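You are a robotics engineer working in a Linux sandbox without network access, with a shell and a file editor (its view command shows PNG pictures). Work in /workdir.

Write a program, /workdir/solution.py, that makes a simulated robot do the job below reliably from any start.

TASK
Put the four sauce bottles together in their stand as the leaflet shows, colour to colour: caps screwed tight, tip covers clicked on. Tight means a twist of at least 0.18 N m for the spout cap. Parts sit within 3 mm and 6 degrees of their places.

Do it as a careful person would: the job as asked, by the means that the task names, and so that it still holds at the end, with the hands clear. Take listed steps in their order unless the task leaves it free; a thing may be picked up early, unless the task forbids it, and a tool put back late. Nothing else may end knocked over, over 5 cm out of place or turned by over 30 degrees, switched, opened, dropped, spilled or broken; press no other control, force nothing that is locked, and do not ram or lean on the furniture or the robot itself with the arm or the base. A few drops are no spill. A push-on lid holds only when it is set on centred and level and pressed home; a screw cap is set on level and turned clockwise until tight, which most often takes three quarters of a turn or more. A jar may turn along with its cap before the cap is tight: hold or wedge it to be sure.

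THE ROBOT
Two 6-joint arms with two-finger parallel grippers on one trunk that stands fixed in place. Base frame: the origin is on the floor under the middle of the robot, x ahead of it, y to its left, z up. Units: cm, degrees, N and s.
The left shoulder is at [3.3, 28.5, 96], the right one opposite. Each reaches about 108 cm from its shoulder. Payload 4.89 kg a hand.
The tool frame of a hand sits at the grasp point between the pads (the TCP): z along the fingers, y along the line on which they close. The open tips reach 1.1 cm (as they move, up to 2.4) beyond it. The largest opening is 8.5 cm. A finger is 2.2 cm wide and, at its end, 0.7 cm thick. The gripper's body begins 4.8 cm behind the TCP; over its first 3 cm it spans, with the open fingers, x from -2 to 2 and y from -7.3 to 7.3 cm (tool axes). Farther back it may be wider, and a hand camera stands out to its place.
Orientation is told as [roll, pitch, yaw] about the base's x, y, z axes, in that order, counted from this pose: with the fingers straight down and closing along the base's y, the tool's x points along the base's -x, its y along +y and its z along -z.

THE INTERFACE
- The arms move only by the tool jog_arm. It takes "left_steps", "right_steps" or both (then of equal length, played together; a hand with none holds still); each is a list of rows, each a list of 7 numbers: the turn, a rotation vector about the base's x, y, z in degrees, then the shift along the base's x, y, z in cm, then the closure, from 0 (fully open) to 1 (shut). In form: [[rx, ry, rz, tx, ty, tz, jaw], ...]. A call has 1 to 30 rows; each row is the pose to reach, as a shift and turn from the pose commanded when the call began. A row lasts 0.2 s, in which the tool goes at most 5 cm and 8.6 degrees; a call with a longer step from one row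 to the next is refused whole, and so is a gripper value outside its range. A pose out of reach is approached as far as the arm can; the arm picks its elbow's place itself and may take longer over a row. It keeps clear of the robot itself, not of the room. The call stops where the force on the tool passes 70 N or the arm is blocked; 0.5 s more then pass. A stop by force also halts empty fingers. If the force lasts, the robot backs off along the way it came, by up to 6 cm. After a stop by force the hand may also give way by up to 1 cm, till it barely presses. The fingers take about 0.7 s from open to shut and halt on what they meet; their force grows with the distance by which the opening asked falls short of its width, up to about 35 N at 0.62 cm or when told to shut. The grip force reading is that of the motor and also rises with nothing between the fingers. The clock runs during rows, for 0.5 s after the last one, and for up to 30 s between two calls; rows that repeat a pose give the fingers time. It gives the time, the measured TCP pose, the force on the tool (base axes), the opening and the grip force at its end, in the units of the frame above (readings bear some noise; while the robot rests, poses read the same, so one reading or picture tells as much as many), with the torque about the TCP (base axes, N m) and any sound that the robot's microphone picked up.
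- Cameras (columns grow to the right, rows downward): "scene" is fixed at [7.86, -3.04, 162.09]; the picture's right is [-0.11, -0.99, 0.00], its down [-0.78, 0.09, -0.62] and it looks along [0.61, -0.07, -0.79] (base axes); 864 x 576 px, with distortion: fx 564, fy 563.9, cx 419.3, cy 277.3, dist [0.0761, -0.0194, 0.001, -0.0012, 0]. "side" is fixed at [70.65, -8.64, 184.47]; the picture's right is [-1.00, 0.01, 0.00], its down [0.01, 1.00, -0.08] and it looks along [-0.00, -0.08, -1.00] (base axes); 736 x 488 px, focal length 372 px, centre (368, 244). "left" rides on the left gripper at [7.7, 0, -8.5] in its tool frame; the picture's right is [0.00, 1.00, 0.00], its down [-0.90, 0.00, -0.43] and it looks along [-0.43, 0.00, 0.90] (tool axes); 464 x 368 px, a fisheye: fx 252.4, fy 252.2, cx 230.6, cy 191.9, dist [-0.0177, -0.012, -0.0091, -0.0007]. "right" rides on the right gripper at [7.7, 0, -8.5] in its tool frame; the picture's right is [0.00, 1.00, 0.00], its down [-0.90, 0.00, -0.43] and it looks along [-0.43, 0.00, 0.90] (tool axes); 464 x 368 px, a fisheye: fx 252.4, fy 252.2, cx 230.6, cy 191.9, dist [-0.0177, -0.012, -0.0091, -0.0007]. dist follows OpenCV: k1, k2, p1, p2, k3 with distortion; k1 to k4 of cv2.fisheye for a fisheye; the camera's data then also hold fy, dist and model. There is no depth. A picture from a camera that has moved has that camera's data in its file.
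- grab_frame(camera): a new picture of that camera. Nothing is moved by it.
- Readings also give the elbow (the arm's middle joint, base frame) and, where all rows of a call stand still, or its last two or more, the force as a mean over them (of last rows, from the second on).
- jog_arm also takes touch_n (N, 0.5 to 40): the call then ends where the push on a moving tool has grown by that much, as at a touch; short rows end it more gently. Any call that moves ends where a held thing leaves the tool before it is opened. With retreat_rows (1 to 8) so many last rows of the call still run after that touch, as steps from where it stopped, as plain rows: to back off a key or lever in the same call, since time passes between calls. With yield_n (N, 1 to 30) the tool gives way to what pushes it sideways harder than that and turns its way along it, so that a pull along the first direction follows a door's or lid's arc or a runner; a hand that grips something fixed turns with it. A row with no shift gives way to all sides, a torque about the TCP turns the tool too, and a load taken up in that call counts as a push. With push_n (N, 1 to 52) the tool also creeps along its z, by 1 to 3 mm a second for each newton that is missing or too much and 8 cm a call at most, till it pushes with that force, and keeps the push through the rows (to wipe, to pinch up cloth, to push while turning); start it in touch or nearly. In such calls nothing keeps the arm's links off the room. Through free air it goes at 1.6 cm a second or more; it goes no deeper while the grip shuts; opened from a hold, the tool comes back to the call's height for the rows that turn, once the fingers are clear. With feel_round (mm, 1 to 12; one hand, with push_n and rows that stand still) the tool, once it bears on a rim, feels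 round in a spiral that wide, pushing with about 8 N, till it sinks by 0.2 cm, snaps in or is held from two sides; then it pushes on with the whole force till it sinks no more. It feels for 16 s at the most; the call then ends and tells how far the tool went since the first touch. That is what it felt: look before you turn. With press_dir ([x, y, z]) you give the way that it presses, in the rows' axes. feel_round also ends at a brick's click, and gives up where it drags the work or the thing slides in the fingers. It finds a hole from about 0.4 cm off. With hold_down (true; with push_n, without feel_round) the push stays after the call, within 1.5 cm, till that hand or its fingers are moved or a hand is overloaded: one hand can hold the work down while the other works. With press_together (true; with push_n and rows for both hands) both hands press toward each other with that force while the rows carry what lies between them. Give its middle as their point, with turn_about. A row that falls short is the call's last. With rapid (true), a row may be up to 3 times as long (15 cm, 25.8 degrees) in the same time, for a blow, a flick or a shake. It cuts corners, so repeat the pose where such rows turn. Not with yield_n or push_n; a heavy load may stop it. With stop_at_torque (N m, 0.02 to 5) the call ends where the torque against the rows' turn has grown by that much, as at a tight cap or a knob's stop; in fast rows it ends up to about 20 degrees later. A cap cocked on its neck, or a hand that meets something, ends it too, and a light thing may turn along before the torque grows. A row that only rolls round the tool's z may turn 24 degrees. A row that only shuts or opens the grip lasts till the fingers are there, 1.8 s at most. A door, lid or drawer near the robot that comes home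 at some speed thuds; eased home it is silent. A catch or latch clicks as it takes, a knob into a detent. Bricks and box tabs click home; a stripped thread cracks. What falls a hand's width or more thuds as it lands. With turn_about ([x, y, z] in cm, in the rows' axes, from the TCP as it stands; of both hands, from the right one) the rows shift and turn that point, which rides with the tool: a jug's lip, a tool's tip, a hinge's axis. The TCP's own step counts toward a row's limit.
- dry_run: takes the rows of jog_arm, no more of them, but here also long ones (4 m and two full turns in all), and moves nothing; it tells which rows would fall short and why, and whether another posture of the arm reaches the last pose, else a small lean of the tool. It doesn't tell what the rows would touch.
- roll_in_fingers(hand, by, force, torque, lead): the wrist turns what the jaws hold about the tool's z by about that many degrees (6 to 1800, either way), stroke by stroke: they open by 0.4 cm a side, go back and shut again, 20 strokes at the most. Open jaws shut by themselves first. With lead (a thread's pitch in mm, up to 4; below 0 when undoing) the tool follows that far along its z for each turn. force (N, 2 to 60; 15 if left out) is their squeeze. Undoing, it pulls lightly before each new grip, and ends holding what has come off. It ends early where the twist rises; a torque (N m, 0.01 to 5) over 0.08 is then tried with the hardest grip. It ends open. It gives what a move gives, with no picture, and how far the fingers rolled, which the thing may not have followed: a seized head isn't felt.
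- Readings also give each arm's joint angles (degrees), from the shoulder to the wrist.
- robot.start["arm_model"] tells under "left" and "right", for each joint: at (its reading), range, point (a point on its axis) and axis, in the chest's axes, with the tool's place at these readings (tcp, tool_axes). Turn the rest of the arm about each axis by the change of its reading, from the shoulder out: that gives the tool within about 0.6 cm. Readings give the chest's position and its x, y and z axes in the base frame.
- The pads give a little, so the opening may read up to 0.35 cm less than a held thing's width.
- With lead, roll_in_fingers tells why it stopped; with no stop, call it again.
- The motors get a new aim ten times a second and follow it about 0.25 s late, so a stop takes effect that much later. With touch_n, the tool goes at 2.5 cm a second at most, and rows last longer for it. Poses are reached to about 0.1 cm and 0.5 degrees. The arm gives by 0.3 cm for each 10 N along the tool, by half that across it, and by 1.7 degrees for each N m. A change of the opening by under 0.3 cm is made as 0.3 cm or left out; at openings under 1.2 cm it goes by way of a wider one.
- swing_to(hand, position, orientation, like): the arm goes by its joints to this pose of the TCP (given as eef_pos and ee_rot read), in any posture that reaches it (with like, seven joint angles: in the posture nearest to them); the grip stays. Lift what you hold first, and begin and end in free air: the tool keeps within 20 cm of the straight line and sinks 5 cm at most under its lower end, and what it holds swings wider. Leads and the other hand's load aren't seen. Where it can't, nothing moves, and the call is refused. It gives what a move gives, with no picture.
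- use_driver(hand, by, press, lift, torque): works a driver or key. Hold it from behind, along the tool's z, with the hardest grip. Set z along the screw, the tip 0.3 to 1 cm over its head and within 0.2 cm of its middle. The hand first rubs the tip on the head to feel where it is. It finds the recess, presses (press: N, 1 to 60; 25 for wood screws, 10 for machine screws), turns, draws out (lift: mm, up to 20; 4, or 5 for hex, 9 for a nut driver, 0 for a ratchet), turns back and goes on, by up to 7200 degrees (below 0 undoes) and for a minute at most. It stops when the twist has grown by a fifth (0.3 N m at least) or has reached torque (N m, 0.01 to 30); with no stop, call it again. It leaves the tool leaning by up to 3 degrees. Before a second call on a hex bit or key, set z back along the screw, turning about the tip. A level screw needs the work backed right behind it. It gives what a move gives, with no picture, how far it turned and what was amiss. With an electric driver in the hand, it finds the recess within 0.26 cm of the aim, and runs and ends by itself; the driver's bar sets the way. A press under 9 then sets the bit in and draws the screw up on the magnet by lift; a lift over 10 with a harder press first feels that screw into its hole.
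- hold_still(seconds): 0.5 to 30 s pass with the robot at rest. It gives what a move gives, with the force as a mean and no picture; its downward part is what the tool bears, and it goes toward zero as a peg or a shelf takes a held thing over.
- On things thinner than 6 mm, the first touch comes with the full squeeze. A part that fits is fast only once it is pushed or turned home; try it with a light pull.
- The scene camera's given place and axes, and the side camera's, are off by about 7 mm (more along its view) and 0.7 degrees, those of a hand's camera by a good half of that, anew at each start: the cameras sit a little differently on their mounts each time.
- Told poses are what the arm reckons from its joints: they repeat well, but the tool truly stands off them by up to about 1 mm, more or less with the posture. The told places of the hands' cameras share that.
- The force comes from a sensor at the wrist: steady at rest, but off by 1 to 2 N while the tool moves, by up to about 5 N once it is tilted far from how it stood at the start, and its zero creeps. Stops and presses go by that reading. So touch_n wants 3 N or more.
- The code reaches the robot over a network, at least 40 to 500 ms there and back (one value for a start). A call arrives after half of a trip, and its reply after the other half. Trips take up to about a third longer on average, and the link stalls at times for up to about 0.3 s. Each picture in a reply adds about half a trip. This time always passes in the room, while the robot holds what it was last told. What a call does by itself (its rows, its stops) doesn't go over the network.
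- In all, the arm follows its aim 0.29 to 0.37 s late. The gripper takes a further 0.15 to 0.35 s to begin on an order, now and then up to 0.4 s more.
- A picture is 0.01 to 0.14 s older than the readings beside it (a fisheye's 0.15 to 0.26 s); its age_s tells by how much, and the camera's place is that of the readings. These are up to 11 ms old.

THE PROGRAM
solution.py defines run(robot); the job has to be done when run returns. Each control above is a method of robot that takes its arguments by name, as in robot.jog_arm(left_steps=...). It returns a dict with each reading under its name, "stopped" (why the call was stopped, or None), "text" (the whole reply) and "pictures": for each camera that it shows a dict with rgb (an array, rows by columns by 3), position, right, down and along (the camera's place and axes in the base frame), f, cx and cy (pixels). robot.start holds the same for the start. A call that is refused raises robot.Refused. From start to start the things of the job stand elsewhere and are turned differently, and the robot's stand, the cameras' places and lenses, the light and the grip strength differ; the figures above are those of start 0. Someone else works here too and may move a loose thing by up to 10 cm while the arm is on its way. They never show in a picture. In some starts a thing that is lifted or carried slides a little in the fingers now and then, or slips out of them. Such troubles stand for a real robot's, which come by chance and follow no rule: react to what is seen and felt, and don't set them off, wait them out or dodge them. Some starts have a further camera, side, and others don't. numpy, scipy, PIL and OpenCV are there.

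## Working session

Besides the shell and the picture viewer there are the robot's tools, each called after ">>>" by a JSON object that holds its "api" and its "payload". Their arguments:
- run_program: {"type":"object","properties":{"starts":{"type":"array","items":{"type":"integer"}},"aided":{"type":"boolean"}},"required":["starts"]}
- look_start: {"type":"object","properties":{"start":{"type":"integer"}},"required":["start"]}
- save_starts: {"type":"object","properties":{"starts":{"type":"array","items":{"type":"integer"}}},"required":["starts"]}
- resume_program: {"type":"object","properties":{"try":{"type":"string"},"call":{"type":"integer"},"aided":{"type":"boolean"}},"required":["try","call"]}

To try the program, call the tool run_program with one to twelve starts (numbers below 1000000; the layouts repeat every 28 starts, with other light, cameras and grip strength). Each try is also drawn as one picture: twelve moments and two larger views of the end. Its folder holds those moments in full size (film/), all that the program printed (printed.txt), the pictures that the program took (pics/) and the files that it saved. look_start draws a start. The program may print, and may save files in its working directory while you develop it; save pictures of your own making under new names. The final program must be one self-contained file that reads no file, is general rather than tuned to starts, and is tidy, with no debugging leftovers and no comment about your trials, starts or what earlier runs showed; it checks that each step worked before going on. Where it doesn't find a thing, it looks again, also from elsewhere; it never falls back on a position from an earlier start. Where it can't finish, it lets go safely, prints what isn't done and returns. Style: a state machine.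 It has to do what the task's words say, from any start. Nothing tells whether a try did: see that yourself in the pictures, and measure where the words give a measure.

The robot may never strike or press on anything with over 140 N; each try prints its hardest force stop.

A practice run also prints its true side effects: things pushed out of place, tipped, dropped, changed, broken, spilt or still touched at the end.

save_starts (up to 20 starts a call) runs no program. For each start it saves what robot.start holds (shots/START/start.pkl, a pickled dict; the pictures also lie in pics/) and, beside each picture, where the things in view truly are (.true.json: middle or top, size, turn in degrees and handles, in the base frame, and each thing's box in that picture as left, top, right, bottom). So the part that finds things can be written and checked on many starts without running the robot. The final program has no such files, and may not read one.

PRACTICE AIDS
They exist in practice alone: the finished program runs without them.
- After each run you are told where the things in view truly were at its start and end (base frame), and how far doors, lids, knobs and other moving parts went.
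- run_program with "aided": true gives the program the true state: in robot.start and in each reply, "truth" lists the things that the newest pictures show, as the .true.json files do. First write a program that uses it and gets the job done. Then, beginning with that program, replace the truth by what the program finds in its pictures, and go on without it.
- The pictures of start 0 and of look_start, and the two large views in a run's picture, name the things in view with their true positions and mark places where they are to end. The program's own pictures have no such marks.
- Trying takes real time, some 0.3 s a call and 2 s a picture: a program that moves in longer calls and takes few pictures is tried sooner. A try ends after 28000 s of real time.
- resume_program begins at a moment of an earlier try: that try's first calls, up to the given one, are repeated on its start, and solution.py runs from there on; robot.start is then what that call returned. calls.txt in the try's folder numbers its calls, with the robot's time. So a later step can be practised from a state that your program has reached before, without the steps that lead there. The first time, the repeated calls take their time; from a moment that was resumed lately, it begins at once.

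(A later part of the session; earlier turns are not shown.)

```bash
cd /workdir/dev; cat src/5_fits*
```

```text
# ----------------------------------------------------------- finding things by their colours

# For each kind: the tilts at which it comes to rest (with a cost for the rare ones), the height of the
# middle of its outline over its base, and the least and the most area of that outline.
RESTS = {"bottle": {0: 0, 90: 0}, "valve": {0: 0, 143: 3, 180: 6}, "cap": {0: 0, 90: 0, 121: 0},
         "cover": {90: 0, 0: 0, 180: 0.5}}
BULK = {"bottle": 7.7, "seal": 0.25, "valve": 0.7, "cap": 1.8, "head": 2.3, "cover": 0.9}
AREAS = {"bottle": (12.0, 27.0), "valve": (3.5, 14.0), "cap": (9.0, 25.0), "cover": (1.2, 4.5)}
LEAST_COVERAGE = {"valve": 0.88, "cap": 0.7, "cover": 0.15}
LYING_HEIGHT = {"bottle": 3.8, "valve": 0.8, "cap": 2.0, "cover": 0.7}

Fit = namedtuple("Fit", "part cost error")
LOOSEST_FIT = 1.8  # the mean distance in pixels between a part's outline and its edges in the picture
UNLIKELY = 6.0  # the cost of taking it that a part leans on a rim, or has slid in the fingers
INNER_WEIGHT = 0.4  # what a colour's border counts inside an outline, where gloss and shade may have eaten into it
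LEAST_TILT = 7.0  # the least tilt that can be told from noise


def sightings(view, room, kind, colour):
    """Spots where a picture shows a blob of a part's colour and size that no known tall thing explains."""
    spots = []
    for blob in view.blobs(colour):
        spot = view.on_level(blob.ray, TABLE_TOP + LYING_HEIGHT[kind])
        spot = view.on_level(blob.ray, room.floor_under(spot) + LYING_HEIGHT[kind])
        least, most = AREAS[kind]
        if (least < blob.solid_angle * norm(spot - view.origin) ** 2 < most and blob.wholeness > 0.75
                and room.inside_table(spot) > 0 and not room.hides(view.origin, spot)):
            spots.append(spot)
    return spots


def find_parts(views, room, kind, colour, count):
    """Up to count loose parts of a kind and colour, the ones that are seen best."""
    spots = [(spot, 1 / view.scale(spot)) for view in views for spot in sightings(view, room, kind, colour)]
    found = []
    while spots and len(found) < count:
        places, weights = map(np.array, zip(*spots))
        near = norm(places[:, None] - places) < 1.5
        group = near[(near @ weights).argmax()]
        spot = np.average(places[group], 0, weights[group])
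        spots = [entry for entry in spots if norm(entry[0] - spot) > 2.5]
        if not any(other.colour == colour and other.distance(spot[None])[0] < 0.3 for other in room.parts):
            fit = fit_resting(Part(kind, colour, spot), spot, views, room)
            if fit and fit.error < 1.2:
                found.append(fit.part)
    return found


def outlines(part, spot, views):
    """For each picture that shows a part's colour about a spot: the rays along the border of that colour."""
    sights = []
    reach = (3.4 if part.kind == "bottle" else hypot(part.shape.radius, part.shape.height - BULK[part.kind])) + 0.8
    for view in views:
        way, distance = unit(spot - view.origin), norm(spot - view.origin)
        blobs = [blob for blob in view.blobs(part.colour) if len(blob.border) > 8
                 and (norm(blob.border - way) * distance < reach).mean() > 0.3]
        if blobs:
            blob = max(blobs, key=lambda blob: blob.solid_angle)
            rays = blob.border[norm(blob.border - way) * distance < reach]
            sights.append((view, rays[::len(rays) // 60 + 1]))
    return sights


def adjust(part, sights, expectation, inner_weight=1.0):
    """Shift and tilt a part until its outline runs along the rays, within what is expected of it."""
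    first, second = across(part.axis)

    def trial(change):
        return part.moved(part.middle + change[:3], part.axis + change[3] * first + change[4] * second)

    def misses(candidate):
        pixels = [candidate.miss(view.origin, rays) / view.scale(part.middle) for view, rays in sights]
        return [np.maximum(miss, miss * inner_weight) for miss in pixels]

    def errors(change):
        candidate = trial(change - 1)
        weighted = [np.sign(miss) * np.sqrt(np.log1p(2 * miss ** 2) * 25 / max(len(miss), 25))
                    for miss in misses(candidate)]
        return np.concatenate(weighted + [expectation(candidate)])

    result = least_squares(errors, np.ones(5), diff_step=3e-3, max_nfev=20, ftol=1e-3,
                           x_scale=[1, 1, 1, 0.4, 0.4])
    fitted = trial(result.x - 1)
    return Fit(fitted, result.cost, np.minimum(np.abs(np.concatenate(misses(fitted))), 4).mean())


def snap(part, views, expectation):
    """Fit a part to the edges next to its outline; None if the outline is not in view."""
    fit = None
    for reach in (4, 3):
        edges = [(view, view.blob(border, reach).border) for view in views for border in borders(view.silhouette(part))]
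        edges = [(view, rays[::len(rays) // 80 + 1]) for view, rays in edges if len(rays) > 8]
        if edges:
            fit = adjust(part, edges, expectation)
            part = fit.part
    return fit


def match(part, sights, expectation):
    """Fit a part to the border of its colour, and then to the edges next to it."""
    rough = adjust(part, sights, expectation, INNER_WEIGHT)
    fine = part.kind != "bottle" and snap(rough.part, [view for view, _ in sights], expectation) or rough
    return Fit(fine.part, fine.cost + rough.cost, max(fine.error, rough.error))


def close_to(part, shift, tilt, axes=np.eye(3), cost=0.0):
    """The expectation that a part keeps its pose, give or take shifts and tilts along some axes."""
    return lambda candidate: np.r_[(candidate.middle - part.middle) @ axes / shift,
                                   (candidate.axis - part.axis) @ axes / np.radians(tilt), sqrt(2 * cost)]


def coverage(part, views):
    """The share of a part's silhouette that shows its colour."""
    inside = [view.tints[part.colour][(view.silhouette(part) > 0) & view.open] for view in views]
    return sum(pixels.sum() for pixels in inside) / max(sum(map(len, inside)), 1)


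def confirm(part, views, expectation):
    """A part whose colour is washed out or runs into that of others, by its edges alone; None if they do not fit."""
    fit = snap(part, views, expectation)
    return fit.part if fit and fit.error < LOOSEST_FIT else None


def slit_depth(valve, view):
    """How clearly a picture shows a dark spot on the top of a valve."""
    pixel = view.scale(valve.top)
    smooth = cv2.GaussianBlur(view.light, (0, 0), 0.12 / pixel)
    xx, yy, xy = (cv2.Sobel(smooth, -1, *orders) for orders in ((2, 0), (0, 2), (1, 1)))
    dip = ((xx + yy) / 2 - np.hypot((xx - yy) / 2, xy)) * (0.6 / pixel) ** 2
    return sample(dip, view.project(valve.top) + grid(span(0.3, 0.05), span(0.3, 0.05)) / pixel).max()


def shows_bore(view, end, axis):
    """Whether a picture shows a dark hole, with a brighter rim all round, in one end of a cover."""
    rims = ring(0.42, 0.22, 24) + grid(span(0.15, 0.05), span(0.15, 0.05), [0])[:, None, None]
    sectors = np.split(end + rims @ np.array([*across(axis), axis]), 6, axis=2)
    return np.min([contrast([view], sector) for sector in sectors], 0).max() > 0.24


def foot_edges(bottle, view):
    """How clearly a picture shows the two sides of a bottle near its foot."""
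    aside, foot = unit(np.cross(bottle.axis, bottle.middle - view.origin)), [bottle.point(0.5), bottle.point(3.7)]
    sides = np.array([edge(*(foot + BOTTLE_RADIUS * way), 0.3 * way) for way in (aside, -aside)])
    return np.abs(contrast([view], sides, limit=0.3)).sum()


def doubt(part, views):
    """A cost for a pose that the outline cannot tell from another, by the marks on the part's ends."""
    cost = 0.0
    for view in views:
        slant = angle_between(view.origin - part.middle, part.axis)
        if part.kind == "bottle":
            cost -= 40 * foot_edges(part, view) * (abs(slant - 90) < 50)
        elif view.scale(part.top) > 0.085:
            continue
        elif part.kind == "valve" and slant < 60:
            cost += 4 * (1.7 - min(slit_depth(part, view), 4))
        elif part.kind == "cover" and slant < 50:
            cost += UNLIKELY * shows_bore(view, part.top, part.axis)
        elif part.kind == "cover" and slant > 115:
            cost -= UNLIKELY * shows_bore(view, part.point(0), part.axis)
    return cost


def fit_resting(part, spot, views, room):
    """The pose of a part that rests on the table or a tray about a spot; None if no picture shows it."""
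    views = sorted((view for view in views if view.shows(spot) and not room.hides(view.origin, spot, [part])),
                   key=lambda view: view.scale(spot))[:3]
    sights = outlines(part, spot, views)
    if not sights:
        return None
    floor, fits = room.floor_under(spot), []
    centres = (spot, sights[0][0].on_level(sights[0][1].mean(0), floor + LYING_HEIGHT[part.kind]))

    def laid(centre, axis):
        return part.moved(centre + axis * (part.shape.height / 2 - BULK[part.kind]), axis).resting_on(floor)

    for tilt, rarity in RESTS[part.kind].items():
        def at_rest(candidate, tilt=radians(tilt), rarity=rarity):
            axis = sin(tilt) * unit(candidate.axis * FLAT) + cos(tilt) * UP
            return np.r_[(candidate.lowest - floor) / 0.05, (candidate.axis - axis) / 0.02, sqrt(2 * rarity)]

        guesses = [laid(centre, sin(radians(tilt)) * heading(azimuth) + cos(radians(tilt)) * UP)
                   for centre, azimuth in product(centres, range(0, 360, 20) if tilt % 180 else (0,))]
        guesses.sort(key=lambda guess: sum(np.abs(guess.miss(view.origin, rays)).mean() for view, rays in sights))
        fits.append(match(guesses[0], sights, at_rest))
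        first = fits[-1].part
        if tilt == 90:
            for angle in (90, 180, 270) if part.kind == "bottle" else (180,):
                fits.append(match(laid(first.point(BULK[part.kind]), turn(UP * angle) @ first.axis), sights, at_rest))
        elif tilt % 180:
            fits.append(match(next(guess for guess in guesses if guess.axis * FLAT @ first.axis < 0), sights, at_rest))

    def cost(fit):
        return fit.cost + doubt(fit.part, views)

    fits = sorted((fit._replace(part=fit.part.resting_on(floor)) for fit in fits), key=cost)
    if part.kind != "bottle" and room.to_steps(fits[0].part.middle) < part.shape.size:
        fits += [match(fit.part, sights, close_to(fit.part, (1.0, 1.0, 0.3), 15.0, cost=UNLIKELY)) for fit in fits]
    return min(fits, key=cost)


def fit_expected(part, views, *expectations):
    """The pose of a part that meets one of some expectations best; None if no picture shows it about there."""
    sights = outlines(part, part.point(BULK[part.kind]), views)
    if not sights:
        return None
    fit = min((match(part, sights, expectation) for expectation in expectations), key=lambda fit: fit.cost)
    return fit.part if fit.error < LOOSEST_FIT else None


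# Circular edges, each (radius, 1 if it is brighter outside else -1).
MOUTH_EDGES = ((MOUTH_RADIUS, 1),)
FLANGE_EDGES, FLANGE_HEIGHT = ((SHAPES["valve"].radius, -1),), 0.82


def fit_ring(views, centre, edges, reach, layer="light", limit=0.6):
    """The centre of level circular edges, and their contrast."""
    gap = max(0.08, 1.2 * min(view.scale(centre) for view in views))
    pattern = np.concatenate([ring(radius + side * gap, radius - side * gap) for radius, side in edges], 1)
    frame, score = search(pattern, lambda pairs: contrast(views, pairs, layer, limit), Frame(centre, 0),
                          [(reach, gap), (reach, gap), FIXED])
    return frame.origin, score


def cord_contrast(views, middles, axes):
    """For many poses of a seal: how much darker its cord is than what lies on either side of it."""
    first = unit(np.cross(axes, [1, 0, 0]))
    outward = ring(1, 1, 32)[0] @ np.stack([first, np.cross(axes, first), axes], 1)
    cord, total = middles[:, None] + (SEAL_RADIUS - 0.04) * outward, 0
    for view, side in product(views, (1, -1)):
        aside = side * unit(np.cross(np.cross(axes[:, None], outward), cord - view.origin))
        pairs = np.stack([cord + aside * (SEAL_CORD + gap) for gap in (0.11, -0.11)], 1)
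        total = total + contrast([view], pairs, limit=0.6)
    return total / (2 * len(views))


def fit_seal(views, families):
    """The seal that shows best among some families of poses; None if none shows well.

    Each family is a function from changes to middles and axes, the changes' reaches, and the trust in it.
    """
    seal, best = None, 0.2
    for poses, reaches, trust in families:
        found = differential_evolution(lambda changes: -trust * cord_contrast(views, *poses(changes.T)),
                                       np.outer(reaches, (-1, 1)), seed=0, popsize=40, tol=0.002, recombination=0.9,
                                       strategy="randtobest1bin", polish=False, vectorized=True, updating="deferred")
        if -found.fun > best:
            middles, axes = poses(found.x[None])
            seal, best = Part("seal", "black", middles[0], axes[0]), -found.fun
    return seal


def refit_seal(seal, views, room):
    """A loose seal on a bottle, on its ribs or on the ground; it takes two pictures to tell that it leans."""
    sight = views[0].origin - seal.middle

    def poses(changes, floor=None):
        middles, axes = seal.middle + changes[:, :3] * FLAT, unit(changes[:, [2, 3, 3]] * FLAT + UP)
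        floor = floor or room.floor_under(middles + SEAL_RADIUS * unit(axes * FLAT))
        rise = floor + SEAL_CORD + SEAL_RADIUS * norm(axes * FLAT) - seal.middle[2]
        return middles + np.outer(rise, sight / sight[2]), axes

    if seal.lowest > CUP_RIM:
        return fit_seal(views, [(partial(poses, floor=CUP_FLOOR + height), (1, 1, slope, slope), 1.0)
                                for height, slope in ((SHOULDER, 0.6), (BOTTLE_HEIGHT, 0))])
    flat = [(partial(poses, floor=floor), (1, 1, 0, 0), 1.0) for floor in (RIB_TOP, room.floor_under(seal.middle))]
    return fit_seal(views, flat + [(poses, (1, 1, 1.2, 1.2), 0.93)] * (len(views) > 1))


def refit_held_seal(seal, view, tool_axes):
    """A seal that is held by its cord, as it was taken or else turned about that point."""
    lever = tool_axes[:, 1] * SEAL_OFFSET * np.sign((seal.middle - view.origin) @ tool_axes[:, 1])

    def poses(changes):
        turns = Rotation.from_rotvec(changes[:, 3:] @ tool_axes.T[:2], degrees=True)
        return seal.middle - lever + turns.apply(lever) + changes[:, :3] @ tool_axes.T, turns.apply(seal.axis)

    return fit_seal([view], [(poses, (0.6, 0.3, 0, 0, 0), 1.0), (poses, (0.8, 0.04, 0.7, 25, 25), 0.88)])


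def find_mouth(views, expected):
    """The middle of a standing bottle's mouth; None if it is not about where it is expected."""
    centre, score = fit_ring(views, expected, MOUTH_EDGES, 1.0)
    return centre if score > 0.1 else None


def find_flange(views, valve):
    """The middle of a fitted valve's flange; None if it is not about where it is expected."""
    centre, score = fit_ring(views, valve.point(FLANGE_HEIGHT), FLANGE_EDGES, 1.0, "chroma", 2.0)
    return centre if score > 0.15 else None


def refit(part, views, room):
    """A loose part as close pictures show it; None if it is not there."""
    if part.kind == "seal":
        return refit_seal(part, views, room)
    if part.kind == "bottle" and part.tilt < 10:
        mouth = find_mouth(views, part.top)
        if mouth is not None:
            return part.moved(at_height(mouth, part.middle[2]))
    if part.lowest > CUP_RIM:
        return fit_expected(part, views, close_to(part, 0.5, 12.0))
    fit = fit_resting(part, part.point(BULK[part.kind]), views, room)
    if fit and fit.error < LOOSEST_FIT:
        return fit.part
    seen = confirm(part, views, close_to(part, (0.2, 0.2, 0.05), (6.0, 6.0, 1.0)))
    return seen if seen and coverage(seen, views) > 0.45 else None


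def refit_held(part, view, tool_axes):
    """A part between the pads, along which it may have slid and about whose line it may have turned."""
    if part.kind == "seal":
        return refit_held_seal(part, view, tool_axes)
    sight = unit(part.middle - view.origin)
    steady = close_to(part, (0.12, 0.04, 0.02), (1.5, 0.7, 1.5),
                      np.array([np.cross(tool_axes[:, 1], sight), tool_axes[:, 1], sight]).T)
    slid = close_to(part, (0.3, 0.04, 0.7), (15.0, 0.7, 15.0), tool_axes, UNLIKELY)
    if part.kind == "bottle":
        return fit_expected(part, [view], steady, slid)
    sights, guesses = outlines(part, part.point(BULK[part.kind]), [view]), [(part, steady), (part, slid)]
    guesses += [(adjust(part, sights, expected, INNER_WEIGHT).part, expected) for expected in (steady, slid) if sights]
    fits = filter(None, (snap(guess, [view], expected) for guess, expected in guesses))
    seen, _, error = min(fits, key=lambda fit: fit.cost, default=Fit(part, np.inf, np.inf))
    if error > 1.3 or coverage(seen, [view]) < LEAST_COVERAGE[part.kind]:
        return None
    return seen.moved(seen.middle, -seen.axis) if part.kind == "cover" and doubt(seen, [view]) > 0 else seen


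def locate_fitted(part, view):
    """A point on the axis of a fitted part; None if it is not about where it is expected."""
    if part.kind == "bottle":
        return find_mouth([view], part.top)
    if part.kind == "seal":
        seen = refit_seal(part, [view], None)
        return seen.middle if seen and seen.middle[2] - part.middle[2] < 0.55 else None
    if part.kind == "valve":
        return find_flange([view], part)
    if part.kind == "cap":
        head = Part("head", part.colour, part.middle - UP * SEAL_CORD)
        seen = fit_expected(head, [view], close_to(head, (0.5, 0.5, 0.02), 0.3))
        return seen and seen.middle
    return part.middle if coverage(part, [view]) > 0.4 else None


def detect(views, room, kind, colour, count):
    """Up to count loose parts of a kind and colour that are not known yet."""
    if kind == "seal":
        found = find_seals(views, room)
    elif kind == "bottle":
        found = [bottle for bottle in find_bottles(views, room) if bottle.colour == colour]
    else:
        found = []
    found = [part for part in found if all(norm(part.middle - other.middle) > 3 for other in room.parts)]
    return found[:count] if found or kind == "seal" else find_parts(views, room, kind, colour, count)
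```

```bash
cd /workdir/dev; cat src/6_arm*
```

```text
# --------------------------------------------------------------------------- moving the arms

PARKED = {"right": Pose(np.array([30.0, -55.0, 112.0]), aim(0)), "left": Pose(np.array([30.0, 55.0, 112.0]), aim(0))}
PARKED_ARMS = {hand: np.vstack([posture(hand, *pose).balls, placed(np.array(HAND_BODY), *pose)]) + [0, 0, 0, 1.5]
               for hand, pose in PARKED.items()}
ROW_SHIFT, ROW_TURN, ROW_ROLL, ROWS_PER_CALL = 3.5, 7.0, 18.0, 20
TRAVEL_MARGIN, APPROACH = 1.5, 4.5


class Link:
    """The robot, its newest readings, and the sounds that it has heard."""

    def __init__(self, robot):
        self.robot, self.reply, self.sounds = robot, robot.start, []

    def jog(self, **arguments):
        try:
            self.reply = self.robot.jog_arm(**arguments)
        except self.robot.Refused as refusal:
            raise Setback(f"a move was refused: {refusal}") from None
        self.sounds += [line for line in self.reply["text"].splitlines() if line.startswith("heard")]

    def heard(self, sound):
        return any(sound in line for line in self.sounds)


def line(start, goal, step=ROW_SHIFT):
    """Poses along the straight way between two poses."""
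    distance, angle = start.gap(goal)
    count = int(max(distance / step, angle / ROW_TURN)) + 1
    rotation, shift = turn_vector(goal.rotation @ start.rotation.T), goal.position - start.position
    return [Pose(start.position + shift * share, turn(rotation * share) @ start.rotation)
            for share in np.arange(1, count + 1) / count]


class Arm:
    """One arm with its gripper and its camera."""

    def __init__(self, link, hand, room):
        self.link, self.hand, self.room = link, hand, room
        self.other = self.lens = None
        self.opening = FULL_OPENING
        self.held = self.held_width = None

    def reading(self, name):
        return np.array(self.link.reply[f"{self.hand}_{name}"], float)

    @property
    def pose(self):
        rotation = Rotation.from_euler("xyz", self.reading("ee_rot"), degrees=True).as_matrix()
        return Pose(self.reading("eef_pos"), rotation @ FINGERS_DOWN)

    @property
    def stance(self):
        """The present posture, brought within the joint ranges that plans keep to."""
        return posture(self.hand, *self.pose, nearest=True)

    @property
    def width(self):
        return float(self.reading("opening"))

    @property
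    def load(self):
        """The held part in the base frame."""
        return self.held.carried(*self.pose)

    def torque_about(self, axis):
        """The torque on the hand about an upright axis."""
        lever = (self.pose.position - axis) / 100
        return (self.reading("wrist_torque") + np.cross(lever, self.reading("wrist_force")))[2]

    def joints(self, pose):
        found = posture(self.hand, *pose)
        return found.joints if found else None

    # ---- room to move

    def balls(self, pose, opening, held=None, nearest=False):
        """The arm, the hand and what it holds as balls; None if the pose is out of reach."""
        found = posture(self.hand, *pose, nearest)
        if found is None:
            return None
        outline = hand_balls(round(opening, 1))
        return np.vstack([found.balls, placed(np.vstack([outline, held.balls()]) if held else outline, *pose)])

    def clearance(self, poses, opening, held=None, skip=(), other=None):
        """For each pose the free distance to things and to the ground; other is the other arm unless it is parked."""
        bodies = [self.balls(pose, opening, held) for pose in poses]
        if any(body is None for body in bodies):
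            return np.full((2, len(poses)), -np.inf)
        points, radii = np.array(bodies)[..., :3], bodies[0][:, 3]
        other = PARKED_ARMS[self.other.hand] if other is None else other
        things = np.min([self.room.to_things(points, skip), norm(points * FLAT) - TRUNK_RADIUS,
                         (norm(points[..., None, :] - other[:, :3]) - other[:, 3]).min(-1) - 0.7], 0)
        return np.array([(things - radii).min(-1), (self.room.to_ground(points) - radii).min(-1)])

    def body(self):
        return self.balls(self.pose, self.width, self.held, nearest=True)

    def joint_path(self, poses):
        """Poses at most a row apart that lead through the given ones with even joint speeds."""
        path = []
        for start, goal in zip(poses, poses[1:]):
            first, last = self.joints(start), self.joints(goal)
            rough = [pose_of(self.hand, joints) for joints in np.linspace(first, last, 9)]
            gaps = np.array([a.gap(b) for a, b in zip(rough, rough[1:])]).max(0) / (ROW_SHIFT, ROW_TURN)
            if gaps.max() > 1e-3:
                between = np.linspace(first, last, int(gaps.max() * 8) + 2)[1:-1]
                path += [pose_of(self.hand, joints) for joints in between] + [goal, goal]
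        return path or [poses[-1]]

    def raised(self, pose, level):
        """A pose lifted until hand and load are above a level, and drawn in as far as the reach asks."""
        body = self.balls(pose, self.width, self.held)
        rise = max(level - (body[:, 2] - body[:, 3]).min(), 0)
        inward = unit((ARM_BASE[self.hand] - pose.position) * FLAT)
        candidates = (pose.shifted(UP * rise + inward * pull) for pull in np.arange(0, 25, 1.5))
        return next((candidate for candidate in candidates if self.joints(candidate) is not None), pose)

    def detours(self, start, goal):
        """Lists of poses to go by, the plainest first."""
        if norm((goal.position - start.position) * FLAT) < 7.5 and start.gap(goal)[1] < 25:
            yield []
        cruise = max([part.middle[2] + part.shape.size for part in self.room.loose] + [78.0]) + 1.5
        for level in sorted({cruise} | {level for level in (83.0, 88.0, 93.0, 97.0, 102.0) if level > cruise}):
            yield [self.raised(start, level), self.raised(goal, level)]
        for level, back in product((cruise, 93.0, 102.0), (8.0, 16.0)):
            vias = [self.raised(start, level), self.raised(goal, level)]
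            for way in (-self.room.stand.v, unit((ARM_BASE[self.hand] - goal.position) * FLAT)):
                drawn = [via.shifted(way * back) for via in vias]
                for middle in (drawn[:1], drawn[1:], drawn):
                    yield [vias[0], *middle, vias[1]]
                yield [vias[0], drawn[1], goal.shifted(way * back)]
                yield [start.shifted(way * back), drawn[0], vias[1]]

    def route(self, goal):
        """A free way to a pose; the margin may be smaller only close to its ends."""
        start = pose_of(self.hand, self.stance.joints)
        lead_in = line(self.pose, start) if self.joints(self.pose) is None else []
        if self.joints(start) is None or self.joints(goal) is None:
            raise Setback(f"the {self.hand} arm does not reach its place")
        if self.room.stand is None:
            return lead_in + self.joint_path([start, goal])
        opening, other = max(self.width, self.opening), self.other.body()
        for vias in self.detours(start, goal):
            if any(self.joints(via) is None for via in vias):
                continue
            path = self.joint_path([start, *vias, goal])
            fine = [start] + [pose for a, b in zip([start] + path, path) for pose in line(a, b, 1.8)]
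            free = self.clearance(fine, opening, self.held, other=other).min(0)
            run = np.cumsum([0] + [norm(b.position - a.position) for a, b in zip(fine, fine[1:])])
            needed = np.minimum(np.minimum(free[0] + 0.1 * run, free[-1] + 0.1 * (run[-1] - run)) - 0.3, TRAVEL_MARGIN)
            if np.isfinite(free).all() and (free >= needed).all():
                return lead_in + path
        raise Setback(f"the {self.hand} arm has no free way")

    # ---- moves

    def jog(self, rows, **options):
        """Play rows of (turn, shift); tells why they were stopped, if they were."""
        closure = 1 - self.opening / FULL_OPENING
        steps = [[float(value) for value in (*rotation, *shift, closure)] for rotation, shift in rows]
        self.link.jog(**{f"{self.hand}_steps": steps}, **options)
        if self.held and self.width < self.held_width - 0.45:
            raise Setback(f"the {self.held} has slipped")
        return self.link.reply["stopped"]

    def follow(self, path, **options):
        for first in range(0, len(path), ROWS_PER_CALL):
            position, rotation = self.pose
            stop = self.jog([(turn_vector(pose.rotation @ rotation.T), pose.position - position)
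                             for pose in path[first:first + ROWS_PER_CALL]], **options)
            if stop:
                return stop
        return None

    def shift(self, offset, step=2.0, **options):
        """Move by an offset from the pose that was last commanded."""
        count = min(int(norm(offset) / step) + 1, 28)
        return self.jog([(np.zeros(3), offset * min(n / count, 1)) for n in range(1, count + 2)], **options)

    def back_off(self, offset):
        """Move clear of a contact; a stop on the way does not keep the hand there."""
        goal = self.pose.shifted(offset)
        if self.shift(offset):
            self.follow(line(self.pose, goal, 2.0))

    def glide(self, goal, touch=6.0):
        """Go straight to a pose, gently; tells whether it was reached without a touch."""
        self.follow(line(self.pose, goal, 1.5) + [goal], touch_n=touch)
        return self.pose.gap(goal)[0] < 0.3

    def settle(self, goal):
        """Go to a pose close by, as exactly as the arm can."""
        for _ in range(2):
            distance, angle = self.pose.gap(goal)
            if distance < 0.08 and angle < 0.6:
                break
            if self.follow(line(self.pose, goal, 2.0) + [goal]):
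                raise Setback(f"the {self.hand} hand met something")
        if np.greater(self.pose.gap(goal), (0.6, 4)).any():
            raise Setback(f"the {self.hand} hand did not get to its place")

    def travel(self, goal, opening=None):
        if opening is not None:
            self.opening = opening
        for _ in range(2):
            stop = self.follow(self.route(goal) + [goal])
            if stop and "held thing" not in stop:
                raise Setback(f"the {self.hand} arm was stopped on its way: {stop}")
            distance, angle = self.pose.gap(goal)
            if distance < 0.5 and angle < 2:
                return
        raise Setback(f"the {self.hand} arm did not get to its place")

    def room_to_turn(self, axis, way):
        """How far the hand can turn about an upright axis, counterclockwise if way is 1 and clockwise if it is -1."""
        start, before = self.pose, self.stance.joints
        skip = [part for part in self.room.parts if norm((part.middle - axis) * FLAT) < 1]
        for angle in range(10, 330, 10):
            pose = start.turned(UP * way * angle, axis)
            joints = self.joints(pose)
            if (joints is None or abs(joints[5]) > JOINT_RANGE[5, 1] - 6 or abs(joints - before).max() > 30
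                    or self.clearance([pose], max(self.width, self.opening), skip=skip).min() < 0.1):
                break
            before = joints
        return angle - 10

    def twist(self, angle, axis, step=None, **options):
        """Turn about an upright axis; tells why it was stopped, if it was."""
        step = step or (ROW_ROLL if self.pose.lean < 1.8 else ROW_TURN)
        for part in np.diff(np.linspace(0, angle, int(abs(angle) / step / 27) + 2)):
            count = int(abs(part) / step) + 1
            pivot = [float(value) for value in (axis - self.pose.position) * FLAT]
            stop = self.jog([(UP * part * min(n / count, 1), np.zeros(3)) for n in range(1, count + 3)],
                            turn_about=pivot, **options)
            if stop:
                return stop
        return None

    def feel_down(self, depth, step=0.12, force=4):
        """Go down by up to a depth; tells whether the hand or its load has touched something."""
        return bool(self.shift(-UP * depth, step, touch_n=force))

    def withdraw(self):
        """Move up and back, out of the place where the fingers have worked."""
        self.back_off(APPROACH * unit(UP - self.pose.rotation[:, 2]))

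    def park(self):
        if self.pose.gap(PARKED[self.hand])[0] > 2:
            self.travel(PARKED[self.hand])

    def grip(self, opening):
        self.opening = opening
        self.jog([(np.zeros(3), np.zeros(3))] * 3)

    def release(self, opening):
        self.held = None
        self.grip(opening)

    def still_holds(self):
        """Shut the fingers again; tells whether they find something between them."""
        self.held_width = 0.0
        self.grip(0.0)
        self.held_width = self.width
        return self.width > 0.2

    # ---- pictures

    def picture(self):
        return self.link.robot.grab_frame(camera=self.hand)["pictures"][self.hand]

    def look(self):
        return View(self.picture(), self.lens, self.width)

    def look_at(self, point, spots, skip=(), side=None):
        """Look at a point from a free place that puts it at one of some spots of the tool frame.

        If side is given, the camera is to look down at a slant from that side.
        """
        outward, now = azimuth_of(point - ARM_BASE[self.hand]), self.stance.joints
        leans = [(0, 0)] + [(lean, outward + off) for lean in (15, 30, 45) for off in (0, -50, 50)]
        options = []
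        for (rank, spot), (lean, toward), yaw in product(enumerate(spots), leans, range(0, 360, 30)):
            rotation = aim(yaw, lean, toward)
            pose = Pose(point - rotation @ spot, rotation)
            joints = self.joints(pose)
            if joints is not None:
                cost = rank + lean / 20 + abs(joints[5]) / 120 + abs(joints - now).max() / 200
                cost += (abs(angle_between(pose.eye - point, UP) - 22) if side is None
                         else 2 * angle_between(pose.eye - point, 0.55 * side + UP)) / 25
                options.append((cost, len(options), pose))
        for _, _, pose in sorted(options):
            if (self.clearance([pose], FULL_OPENING, self.held, other=self.other.body()).min() > TRAVEL_MARGIN
                    and not self.room.hides(pose.eye, point, skip)):
                self.travel(pose, None if self.held else max(self.opening, 6.0))
                return self.look()
        raise Setback(f"the {self.hand} hand has no place to look from")
```

```bash
cd /workdir/dev; cat src/7_plan*
```

```text
# --------------------------------------------------------------------------- planning grasps

# A way to take a part: the most that it is good for, the height of the pads over the part's base, the width
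# there, the opening to come with, how far the tips reach past that point, and by how much they close askew of
# straight across. With holds that stop short of the point, the fingers feel their way further down.
# The uses are "fit", "raise" (stand it up on a free spot) and "move" (lay it down where it is easier to take).
Hold = namedtuple("Hold", "use height width opening depth skew", defaults=[0])
HOLDS = {kind: [Hold(*hold) for hold in holds] for kind, holds in {
    "bottle": [("fit", 12.4, 3.4, 5.5, 0.7), ("raise", 9.3, 5.0, 7.4, 1.2), ("raise", 9.3, 5.0, 6.2, 1.2),
               ("move", 6.0, 5.0, 6.6, 0.9), ("move", 2.5, 5.0, 6.6, 0.9)],
    "seal": [("fit", 0.25, 0.75, 1.6, 0.25), ("fit", 0.25, 0.75, 1.8, -0.1), ("move", 0.25, 4.4, 5.6, -0.1)],
    "valve": [("fit", 1.55, 1.2, 3.0, 0.42), ("raise", 0.72, 3.5, 4.8, 0.5), ("move", 0.72, 3.5, 4.1, 0.3),
              ("move", 0.72, 3.3, 4.2, 0.6, 50), ("move", 0.6, 3.1, 4.0, 0.8, 90)],
    "cap": [("fit", 1.5, 4.5, 5.7, 0.9), ("move", 1.1, 4.8, 6.2, 0.9, 26), ("move", 4.1, 2.2, 3.6, 0.6),
            ("move", 4.1, 2.2, 3.8, 0.6, 40)],
    "cover": [("fit", 0.95, 1.32, 2.7, 0.58), ("move", 0.9, 1.8, 3.0, 0.5, 90), ("move", 0.9, 1.9, 3.2, 0.5, 25),
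              ("move", 0.9, 2.1, 3.3, 0.5, 55), ("move", 0.9, 2.1, 3.2, 0.5, 72), ("move", 0.9, 2.1, 3.2, 0.5, 40),
              ("move", 0.9, 1.8, 2.8, -0.3, 90), ("move", 0.9, 1.3, 2.4, -0.3)],
}.items()}
RIGHTS_ITSELF = {"bottle": 0, "seal": 0, "valve": 50, "cap": 25, "cover": 0}  # from this tilt, when let go
MOST_LEAN, GROUND_GAP, THING_GAP = 55.0, 0.1, 0.15
# Where the held part hovers for the last look: how far over the top of what it goes on, and how far beside it.
HOVER = {"bottle": (1.5, 0.0), "seal": (4.0, 3.0), "valve": (4.0, 2.5), "cap": (4.5, 2.7), "cover": (2.2, 4.0)}
CAP_BACKDROP, LABEL_BACKDROP = (4.2, 14.0), (8.7, 0.0)
SEAL_DIP, SEAL_PATH = 12.0, ((0.55, 3.0), (0.55, 0.15), (-0.25, 0.15))
TOPS = {"bottle": 3.8, "seal": 13.0, "valve": 13.0, "cap": 14.3, "cover": 17.25}  # over the cup's floor

Grasp = namedtuple("Grasp", "arm hold pose approach held purpose cost")
Drop = namedtuple("Drop", "pose part")


def tidied(part):
    """The part with a tilt that is within the noise of a plain one set to that."""
    for tilt in (0, 90, 180):
        if abs(part.tilt - tilt) < LEAST_TILT:
            return part.moved(part.middle, sin(radians(tilt)) * unit(part.axis * FLAT) + cos(radians(tilt)) * UP)
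    return part


def orientations(part, hold, level):
    """Tool orientations whose pads fit a hold; level is a direction to count from for an upright part."""
    first = unit(np.cross(part.axis, UP)) if abs(part.axis[2]) < 0.999 else level
    if hold.skew:
        angles = {hold.skew, 180 - hold.skew, 180 + hold.skew, 360 - hold.skew}
        closings = [turn(UP * angle) @ first for angle in angles]
    else:
        closings = [turn(part.axis * angle) @ first for angle in range(0, 360, 15)]
    for closing in closings:
        if abs(closing[2]) < 0.52:
            for pitch in span(60, 7.5):
                forward = turn(closing * pitch) @ unit(closing * closing[2] - UP)
                yield np.array([np.cross(closing, forward), closing, forward]).T


def grip_pose(part, hold, rotation, side, room, skip):
    """The pose with a hold's point between the pads and the fingers clear of all else; None if there is none."""
    point = part.point(hold.height) + rotation[:, 1] * side * SEAL_OFFSET
    tip = reach_of_tips(hold.width)
    fingers = np.vstack([hand_balls(round(hold.width + 0.3, 1)), hand_balls(hold.opening)])
    fingers = fingers[fingers[:, 2] > -4]
    in_line = rotation[:, 2] @ part.axis < -0.997
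    aside, rise = grid(span(0 if in_line else 0.8, 0.2), np.arange(0, 0.9, 0.08)).T[..., None]
    positions = point - rotation[:, 2] * (tip - hold.depth) + aside * rotation[:, 0] + rise * UP
    off_middle, _, along = ((point - positions) @ rotation).T
    usable = (np.abs(off_middle) <= 0.85) & (tip - along >= min(0.6 * hold.depth, 0.33, hold.depth - 0.1))
    positions = positions[usable][np.argsort((np.abs(off_middle) + 2 * rise[:, 0])[usable])]
    points = positions[:, None] + fingers[:, :3] @ rotation.T
    obstacles = [(room.to_ground, GROUND_GAP)] + [(part.distance, GROUND_GAP)] * (part.kind != "seal")
    for distance, gap in obstacles + [(partial(room.to_things, skip=skip), THING_GAP)]:
        free = (distance(points) - fingers[:, 3]).min(1) >= gap
        if not free.any():
            return None
        positions, points = positions[free], points[free]
    return Pose(positions[0], rotation)


def centred(held, hold, side):
    """A part in the tool frame, as the closing pads have lined it up."""
    axis = held.axis if hold.skew else unit(held.axis * [1, 0, 1])
    point = held.point(hold.height) * [1, 0, 1] - [0, side * SEAL_OFFSET, 0]
    return held.moved(point + axis * (held.shape.height / 2 - hold.height), axis)


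def strain(joints):
    """A cost for joints near the ends of their ranges."""
    spare = np.minimum(joints - JOINT_RANGE[:, 0], JOINT_RANGE[:, 1] - joints)
    return np.maximum(1 - spare / 12, 0).sum() * 1.5 + abs(joints[5]) / 200


def upright(rotation, held):
    """The nearest tool orientation in which a held part's axis points up."""
    return turn(swing(rotation @ held.axis, UP)) @ rotation


def hover_over(held, rotation, seat, shun=CAP_BACKDROP):
    """The pose from which the camera sees both a held part and its seat.

    The line of sight past a cover keeps off a circle (radius, height) round the seat that has its colour.
    """
    over, beside = HOVER[held.kind]
    height = TOPS[held.kind] + over + held.shape.height / 2
    away, sight = -unit(rotation[:, 0] * FLAT), rotation @ (held.middle - CAMERA_PLACE)
    if held.kind == "cover":
        beside = max(beside, shun[0] + (height - shun[1]) * (sight @ away) / min(sight[2], -1))
    middle = at_height(seat.middle, CUP_FLOOR + height) + away * beside * (rotation[2, 0] > -0.3)
    return Pose(middle - rotation @ held.middle, rotation)


def over_cover(rotation, cover):
    """The pose in which the shut finger tips, pointing straight down, touch a fitted cover."""
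    return Pose(cover.top + UP * reach_of_tips(0.0), plumb(rotation))


def hook_poses(seal, rotation, seat):
    """Poses that dip the free side of a held seal behind the bottle's rim, and then draw it against the neck."""
    free_side = unit(rotation @ (seal.middle * [0, 1, 0]) * FLAT)
    rotation = turn(np.cross(UP, free_side) * SEAL_DIP) @ rotation
    tips = placed(hand_balls(HOLDS["seal"][0].width), 0, rotation)[:, 2].min()
    hooked = Pose(at_height(seat.middle - rotation @ seal.middle, CUP_FLOOR + BOTTLE_HEIGHT - tips), rotation)
    return [hooked.shifted(free_side * ahead + UP * over) for ahead, over in SEAL_PATH]


def plan_fitting(arm, held, sauce):
    """The orientation in which a held part goes into its seat best; None if there is none."""
    room, options = arm.room, []
    seat = room.seat(held.kind, sauce)
    for yaw in range(0, 360, 15):
        rotation = upright(aim(room.stand.yaw + yaw), held)
        final, hover = Pose(seat.middle - rotation @ held.middle, rotation), hover_over(held, rotation, seat)
        poses = [final, hover]
        if held.kind == "cover":
            poses += [hover_over(held, rotation, seat, LABEL_BACKDROP), over_cover(rotation, seat).shifted(UP * 3)]
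        if held.kind == "seal":
            poses += hook_poses(held, rotation, seat)
        joints = [arm.joints(pose) for pose in poses]
        if all(entry is not None for entry in joints):
            off_front = angle_between((rotation[:, 0] - 2 * rotation[:, 2]) * FLAT, -room.stand.v)
            options.append((max(map(strain, joints)) + off_front / 60, yaw, final, hover))
    width = HOLDS[held.kind][0].opening
    for _, _, final, hover in sorted(options):
        if (arm.clearance([final, hover], width, skip=room.stack(sauce)).min() > 0.4
                and arm.clearance([hover], width, held).min() > 0.8):
            return final.rotation
    return None


def free_spots(room, part):
    """Places with much room round them that the right hand reaches from straight above, the best first."""
    spots = table_map(room, TABLE_TOP)[::5, ::5]
    spots[..., 2] = room.floor_under(spots)
    free = np.minimum(room.to_things(spots + UP, [part]), room.to_steps(spots) + 1.5)
    free = np.minimum(free, room.inside_table(spots) - 1.5)
    reach = norm((spots - ARM_BASE["right"]) * FLAT)
    score = np.minimum(free, 8) + 3 - norm((spots - part.middle) * FLAT) / 40 - np.maximum(reach - 74, 0) / 8
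    return peaks(score * (free > part.shape.radius + 2.2) * (reach > 48) * (reach < 86), spots, 0, 5)[:8]


def plan_drop(arm, held, hold, rotation, part, sauce, follow_up):
    """Where and how to set down a part that is held in an orientation; None if there is no good way.

    With follow_up it must be possible to take the part from there and get on with it.
    """
    for spot in free_spots(arm.room, part):
        options = []
        for yaw in range(0, 360, 20):
            turned = turn(UP * yaw) @ rotation
            pose = Pose(spot - turned @ held.middle, turned)
            body = placed(np.vstack([hand_balls(hold.opening), hand_balls(round(hold.width, 1)), held.balls()]), *pose)
            pose = pose.shifted(UP * (spot[2] + GROUND_GAP - (body[:, 2] - body[:, 3]).min()))
            joints = arm.joints(pose)
            if joints is not None:
                top_end = (turned @ held.axis) * FLAT
                options.append((strain(joints) - top_end @ unit(ARM_BASE["right"] - spot), yaw, pose))
        tried = 0
        for _, _, pose in sorted(options):
            things, ground = arm.clearance([pose, pose.shifted(UP * APPROACH)], hold.opening, held, [part]).min(1)
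            if things < 1.0 or ground < 0:
                continue
            lying = held.carried(*pose)
            if lying.tilt <= RIGHTS_ITSELF[part.kind] + 1:
                lying = lying.moved(lying.point(0) + UP * lying.shape.height / 2, UP)
            lying = lying.resting_on(spot[2])
            if not follow_up or plan_grasp([arm if arm.hand == "right" else arm.other], lying, sauce, part):
                return Drop(pose, lying)
            tried += 1
            if tried == 3:
                break
    return None


def drop_rotation(grasp_rotation, held, purpose):
    """The orientation, apart from its yaw, in which a held part is set down."""
    if purpose != "raise":
        return grasp_rotation
    rotation = upright(FINGERS_DOWN, held)
    excess = max(angle_between(rotation[:, 2], -UP) - MOST_LEAN, 0)
    return turn(unit(np.cross(rotation[:, 2], -UP)) * excess) @ rotation


def purposes(part, hold, rotation):
    """What a grasp can be used for, with a cost for each."""
    slant, firm = angle_between(rotation[:, 2], -part.axis), hold.use != "move"
    if hold.use == "fit" and slant <= {"cover": MOST_LEAN, "seal": 4}.get(part.kind, 1):
        yield "fit", (slant / 40) ** 2 + (1.5 if rotation[:, 0] @ part.axis < -0.2 else 0)
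    if firm and slant <= MOST_LEAN + RIGHTS_ITSELF[part.kind]:
        lever = abs(hold.height - BULK[part.kind])
        yield "raise", 6 + lever + (min(slant, MOST_LEAN) / 40) ** 2 + max(slant - MOST_LEAN, 0) / 12
    elif firm and part.tilt > 150 and slant < MOST_LEAN + 100:
        yield "raise", 6 + slant / 20
    if part.tilt > 10 or not firm:
        yield "move", 20


def plan_grasp(arms, part, sauce, instead_of=None):
    """The best way to take a part; None if there is none.

    instead_of is the part's present self when this looks ahead to a place where it is to be laid.
    """
    room, skip, part = arms[0].room, [part, instead_of], tidied(part)
    options = []
    for rank, hold in enumerate(HOLDS[part.kind]):
        sides = (1, -1) if part.kind == "seal" and hold.use == "fit" else (0,)
        for rotation in orientations(part, hold, room.table.v):
            cost = 2 * rank + (angle_between(rotation[:, 2], -UP) / 40) ** 2 + 6 * abs(rotation[2, 1])
            if part.kind == "seal":
                cost += 3 * abs(rotation[:, 1] @ room.table.u)
            for (purpose, extra), arm, side in product(purposes(part, hold, rotation), arms, sides):
                if purpose != "move" or not instead_of:
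                    total = cost + extra + (2 if arm.hand == "left" else 0)
                    options.append((total, len(options), arm, hold, rotation, side, purpose))
    best = None
    for cost, _, arm, hold, rotation, side, purpose in sorted(options):
        if best and cost >= best.cost:
            break
        if arm.joints(Pose(part.point(hold.height) - rotation[:, 2] * 1.5, rotation)) is None:
            continue
        pose = grip_pose(part, hold, rotation, side, room, skip)
        if pose is None:
            continue
        approach = pose.shifted(APPROACH * unit(UP - rotation[:, 2]))
        things, ground = arm.clearance(line(approach, pose, 1.2) + [approach], hold.opening, skip=skip).min(1)
        if things < THING_GAP or ground < 0.05:
            continue
        cost += 3 * max(1.2 - things, 0) + max(strain(arm.joints(entry)) for entry in (pose, approach))
        cost += abs(arm.joints(approach) - arm.stance.joints).max() / 150
        cost += abs((part.point(hold.height) - pose.position) @ rotation[:, 0])
        cost += sum(3 * (failed.hold == hold) + 2 * (failed.arm is arm) for failed in room.failed_grasps
                    if np.less(failed.pose.gap(pose), (4.0, 25)).all())
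        if best and cost >= best.cost:
            continue
        held = centred(part.relative_to(*pose), hold, side)
        if purpose == "fit":
            possible = plan_fitting(arm, held, sauce) is not None
        else:
            possible = plan_drop(arm, held, hold, drop_rotation(rotation, held, purpose), instead_of or skip[0], sauce,
                                 follow_up=purpose == "move")
        if possible:
            best = Grasp(arm, hold, pose, approach, held, purpose, cost)
    return best


# The hand that holds a bottle comes from the front, leaning over its camera; the other twists the cap from above.
BODY_HEIGHT, BODY_OPENING, BODY_GRIP, STROKE = 79.8, 5.8, 4.6, 60.0
Teamwork = namedtuple("Teamwork", "holder body before twister skirt above")


def plan_tightening(arms, sauce):
    """How one hand can hold a bottle while the other twists its cap; None if they cannot."""
    room, hold = arms[0].room, HOLDS["cap"][0]
    cap, stack, overreach = room.seat("cap", sauce), room.stack(sauce), reach_of_tips(hold.width) - hold.depth
    bottles = [part for part in room.parts if part.kind == "bottle"]  # their cups keep them clear of the fingers
    for holder, twister in (arms, arms[::-1]):
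        for lean, depth in product((62, 68, 56), (1.2, 1.5)):
            rotation = aim(room.stand.yaw + 90, lean, room.stand.yaw + 90)
            body = Pose(at_height(cap.middle, BODY_HEIGHT) - room.stand.v * depth, rotation)
            before = body.shifted(-7 * rotation[:, 2])
            if holder.clearance(line(before, body, 1.5) + [before], BODY_OPENING, skip=stack + bottles).min() < 0.1:
                continue
            outward, options = azimuth_of(cap.middle - ARM_BASE[twister.hand]), []
            for slant, off, flip in product(range(0, 41, 5), range(0, 360, 15), (0, 180)):
                rotation = aim(outward + off + flip, slant, outward + off)
                skirt = Pose(cap.point(hold.height) - rotation[:, 2] * overreach, rotation)
                poses = [skirt.turned(-UP * angle, cap.middle) for angle in np.linspace(0, STROKE + 15, 6)]
                poses += [pose.shifted(UP * 6) for pose in poses[::5]]
                joints = [twister.joints(pose) for pose in poses]
                if all(entry is not None for entry in joints) and np.abs(np.diff(joints[:6], axis=0)).max() < 40:
                    options.append((slant / 15 + max(map(strain, joints)), len(options), poses))
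            holding = holder.balls(body, BODY_OPENING)
            for _, _, poses in sorted(options):
                if twister.clearance(poses, hold.opening, skip=stack, other=holding).min() > 0.2:
                    return Teamwork(holder, body, before, twister, poses[0], poses[6])
    return None
```

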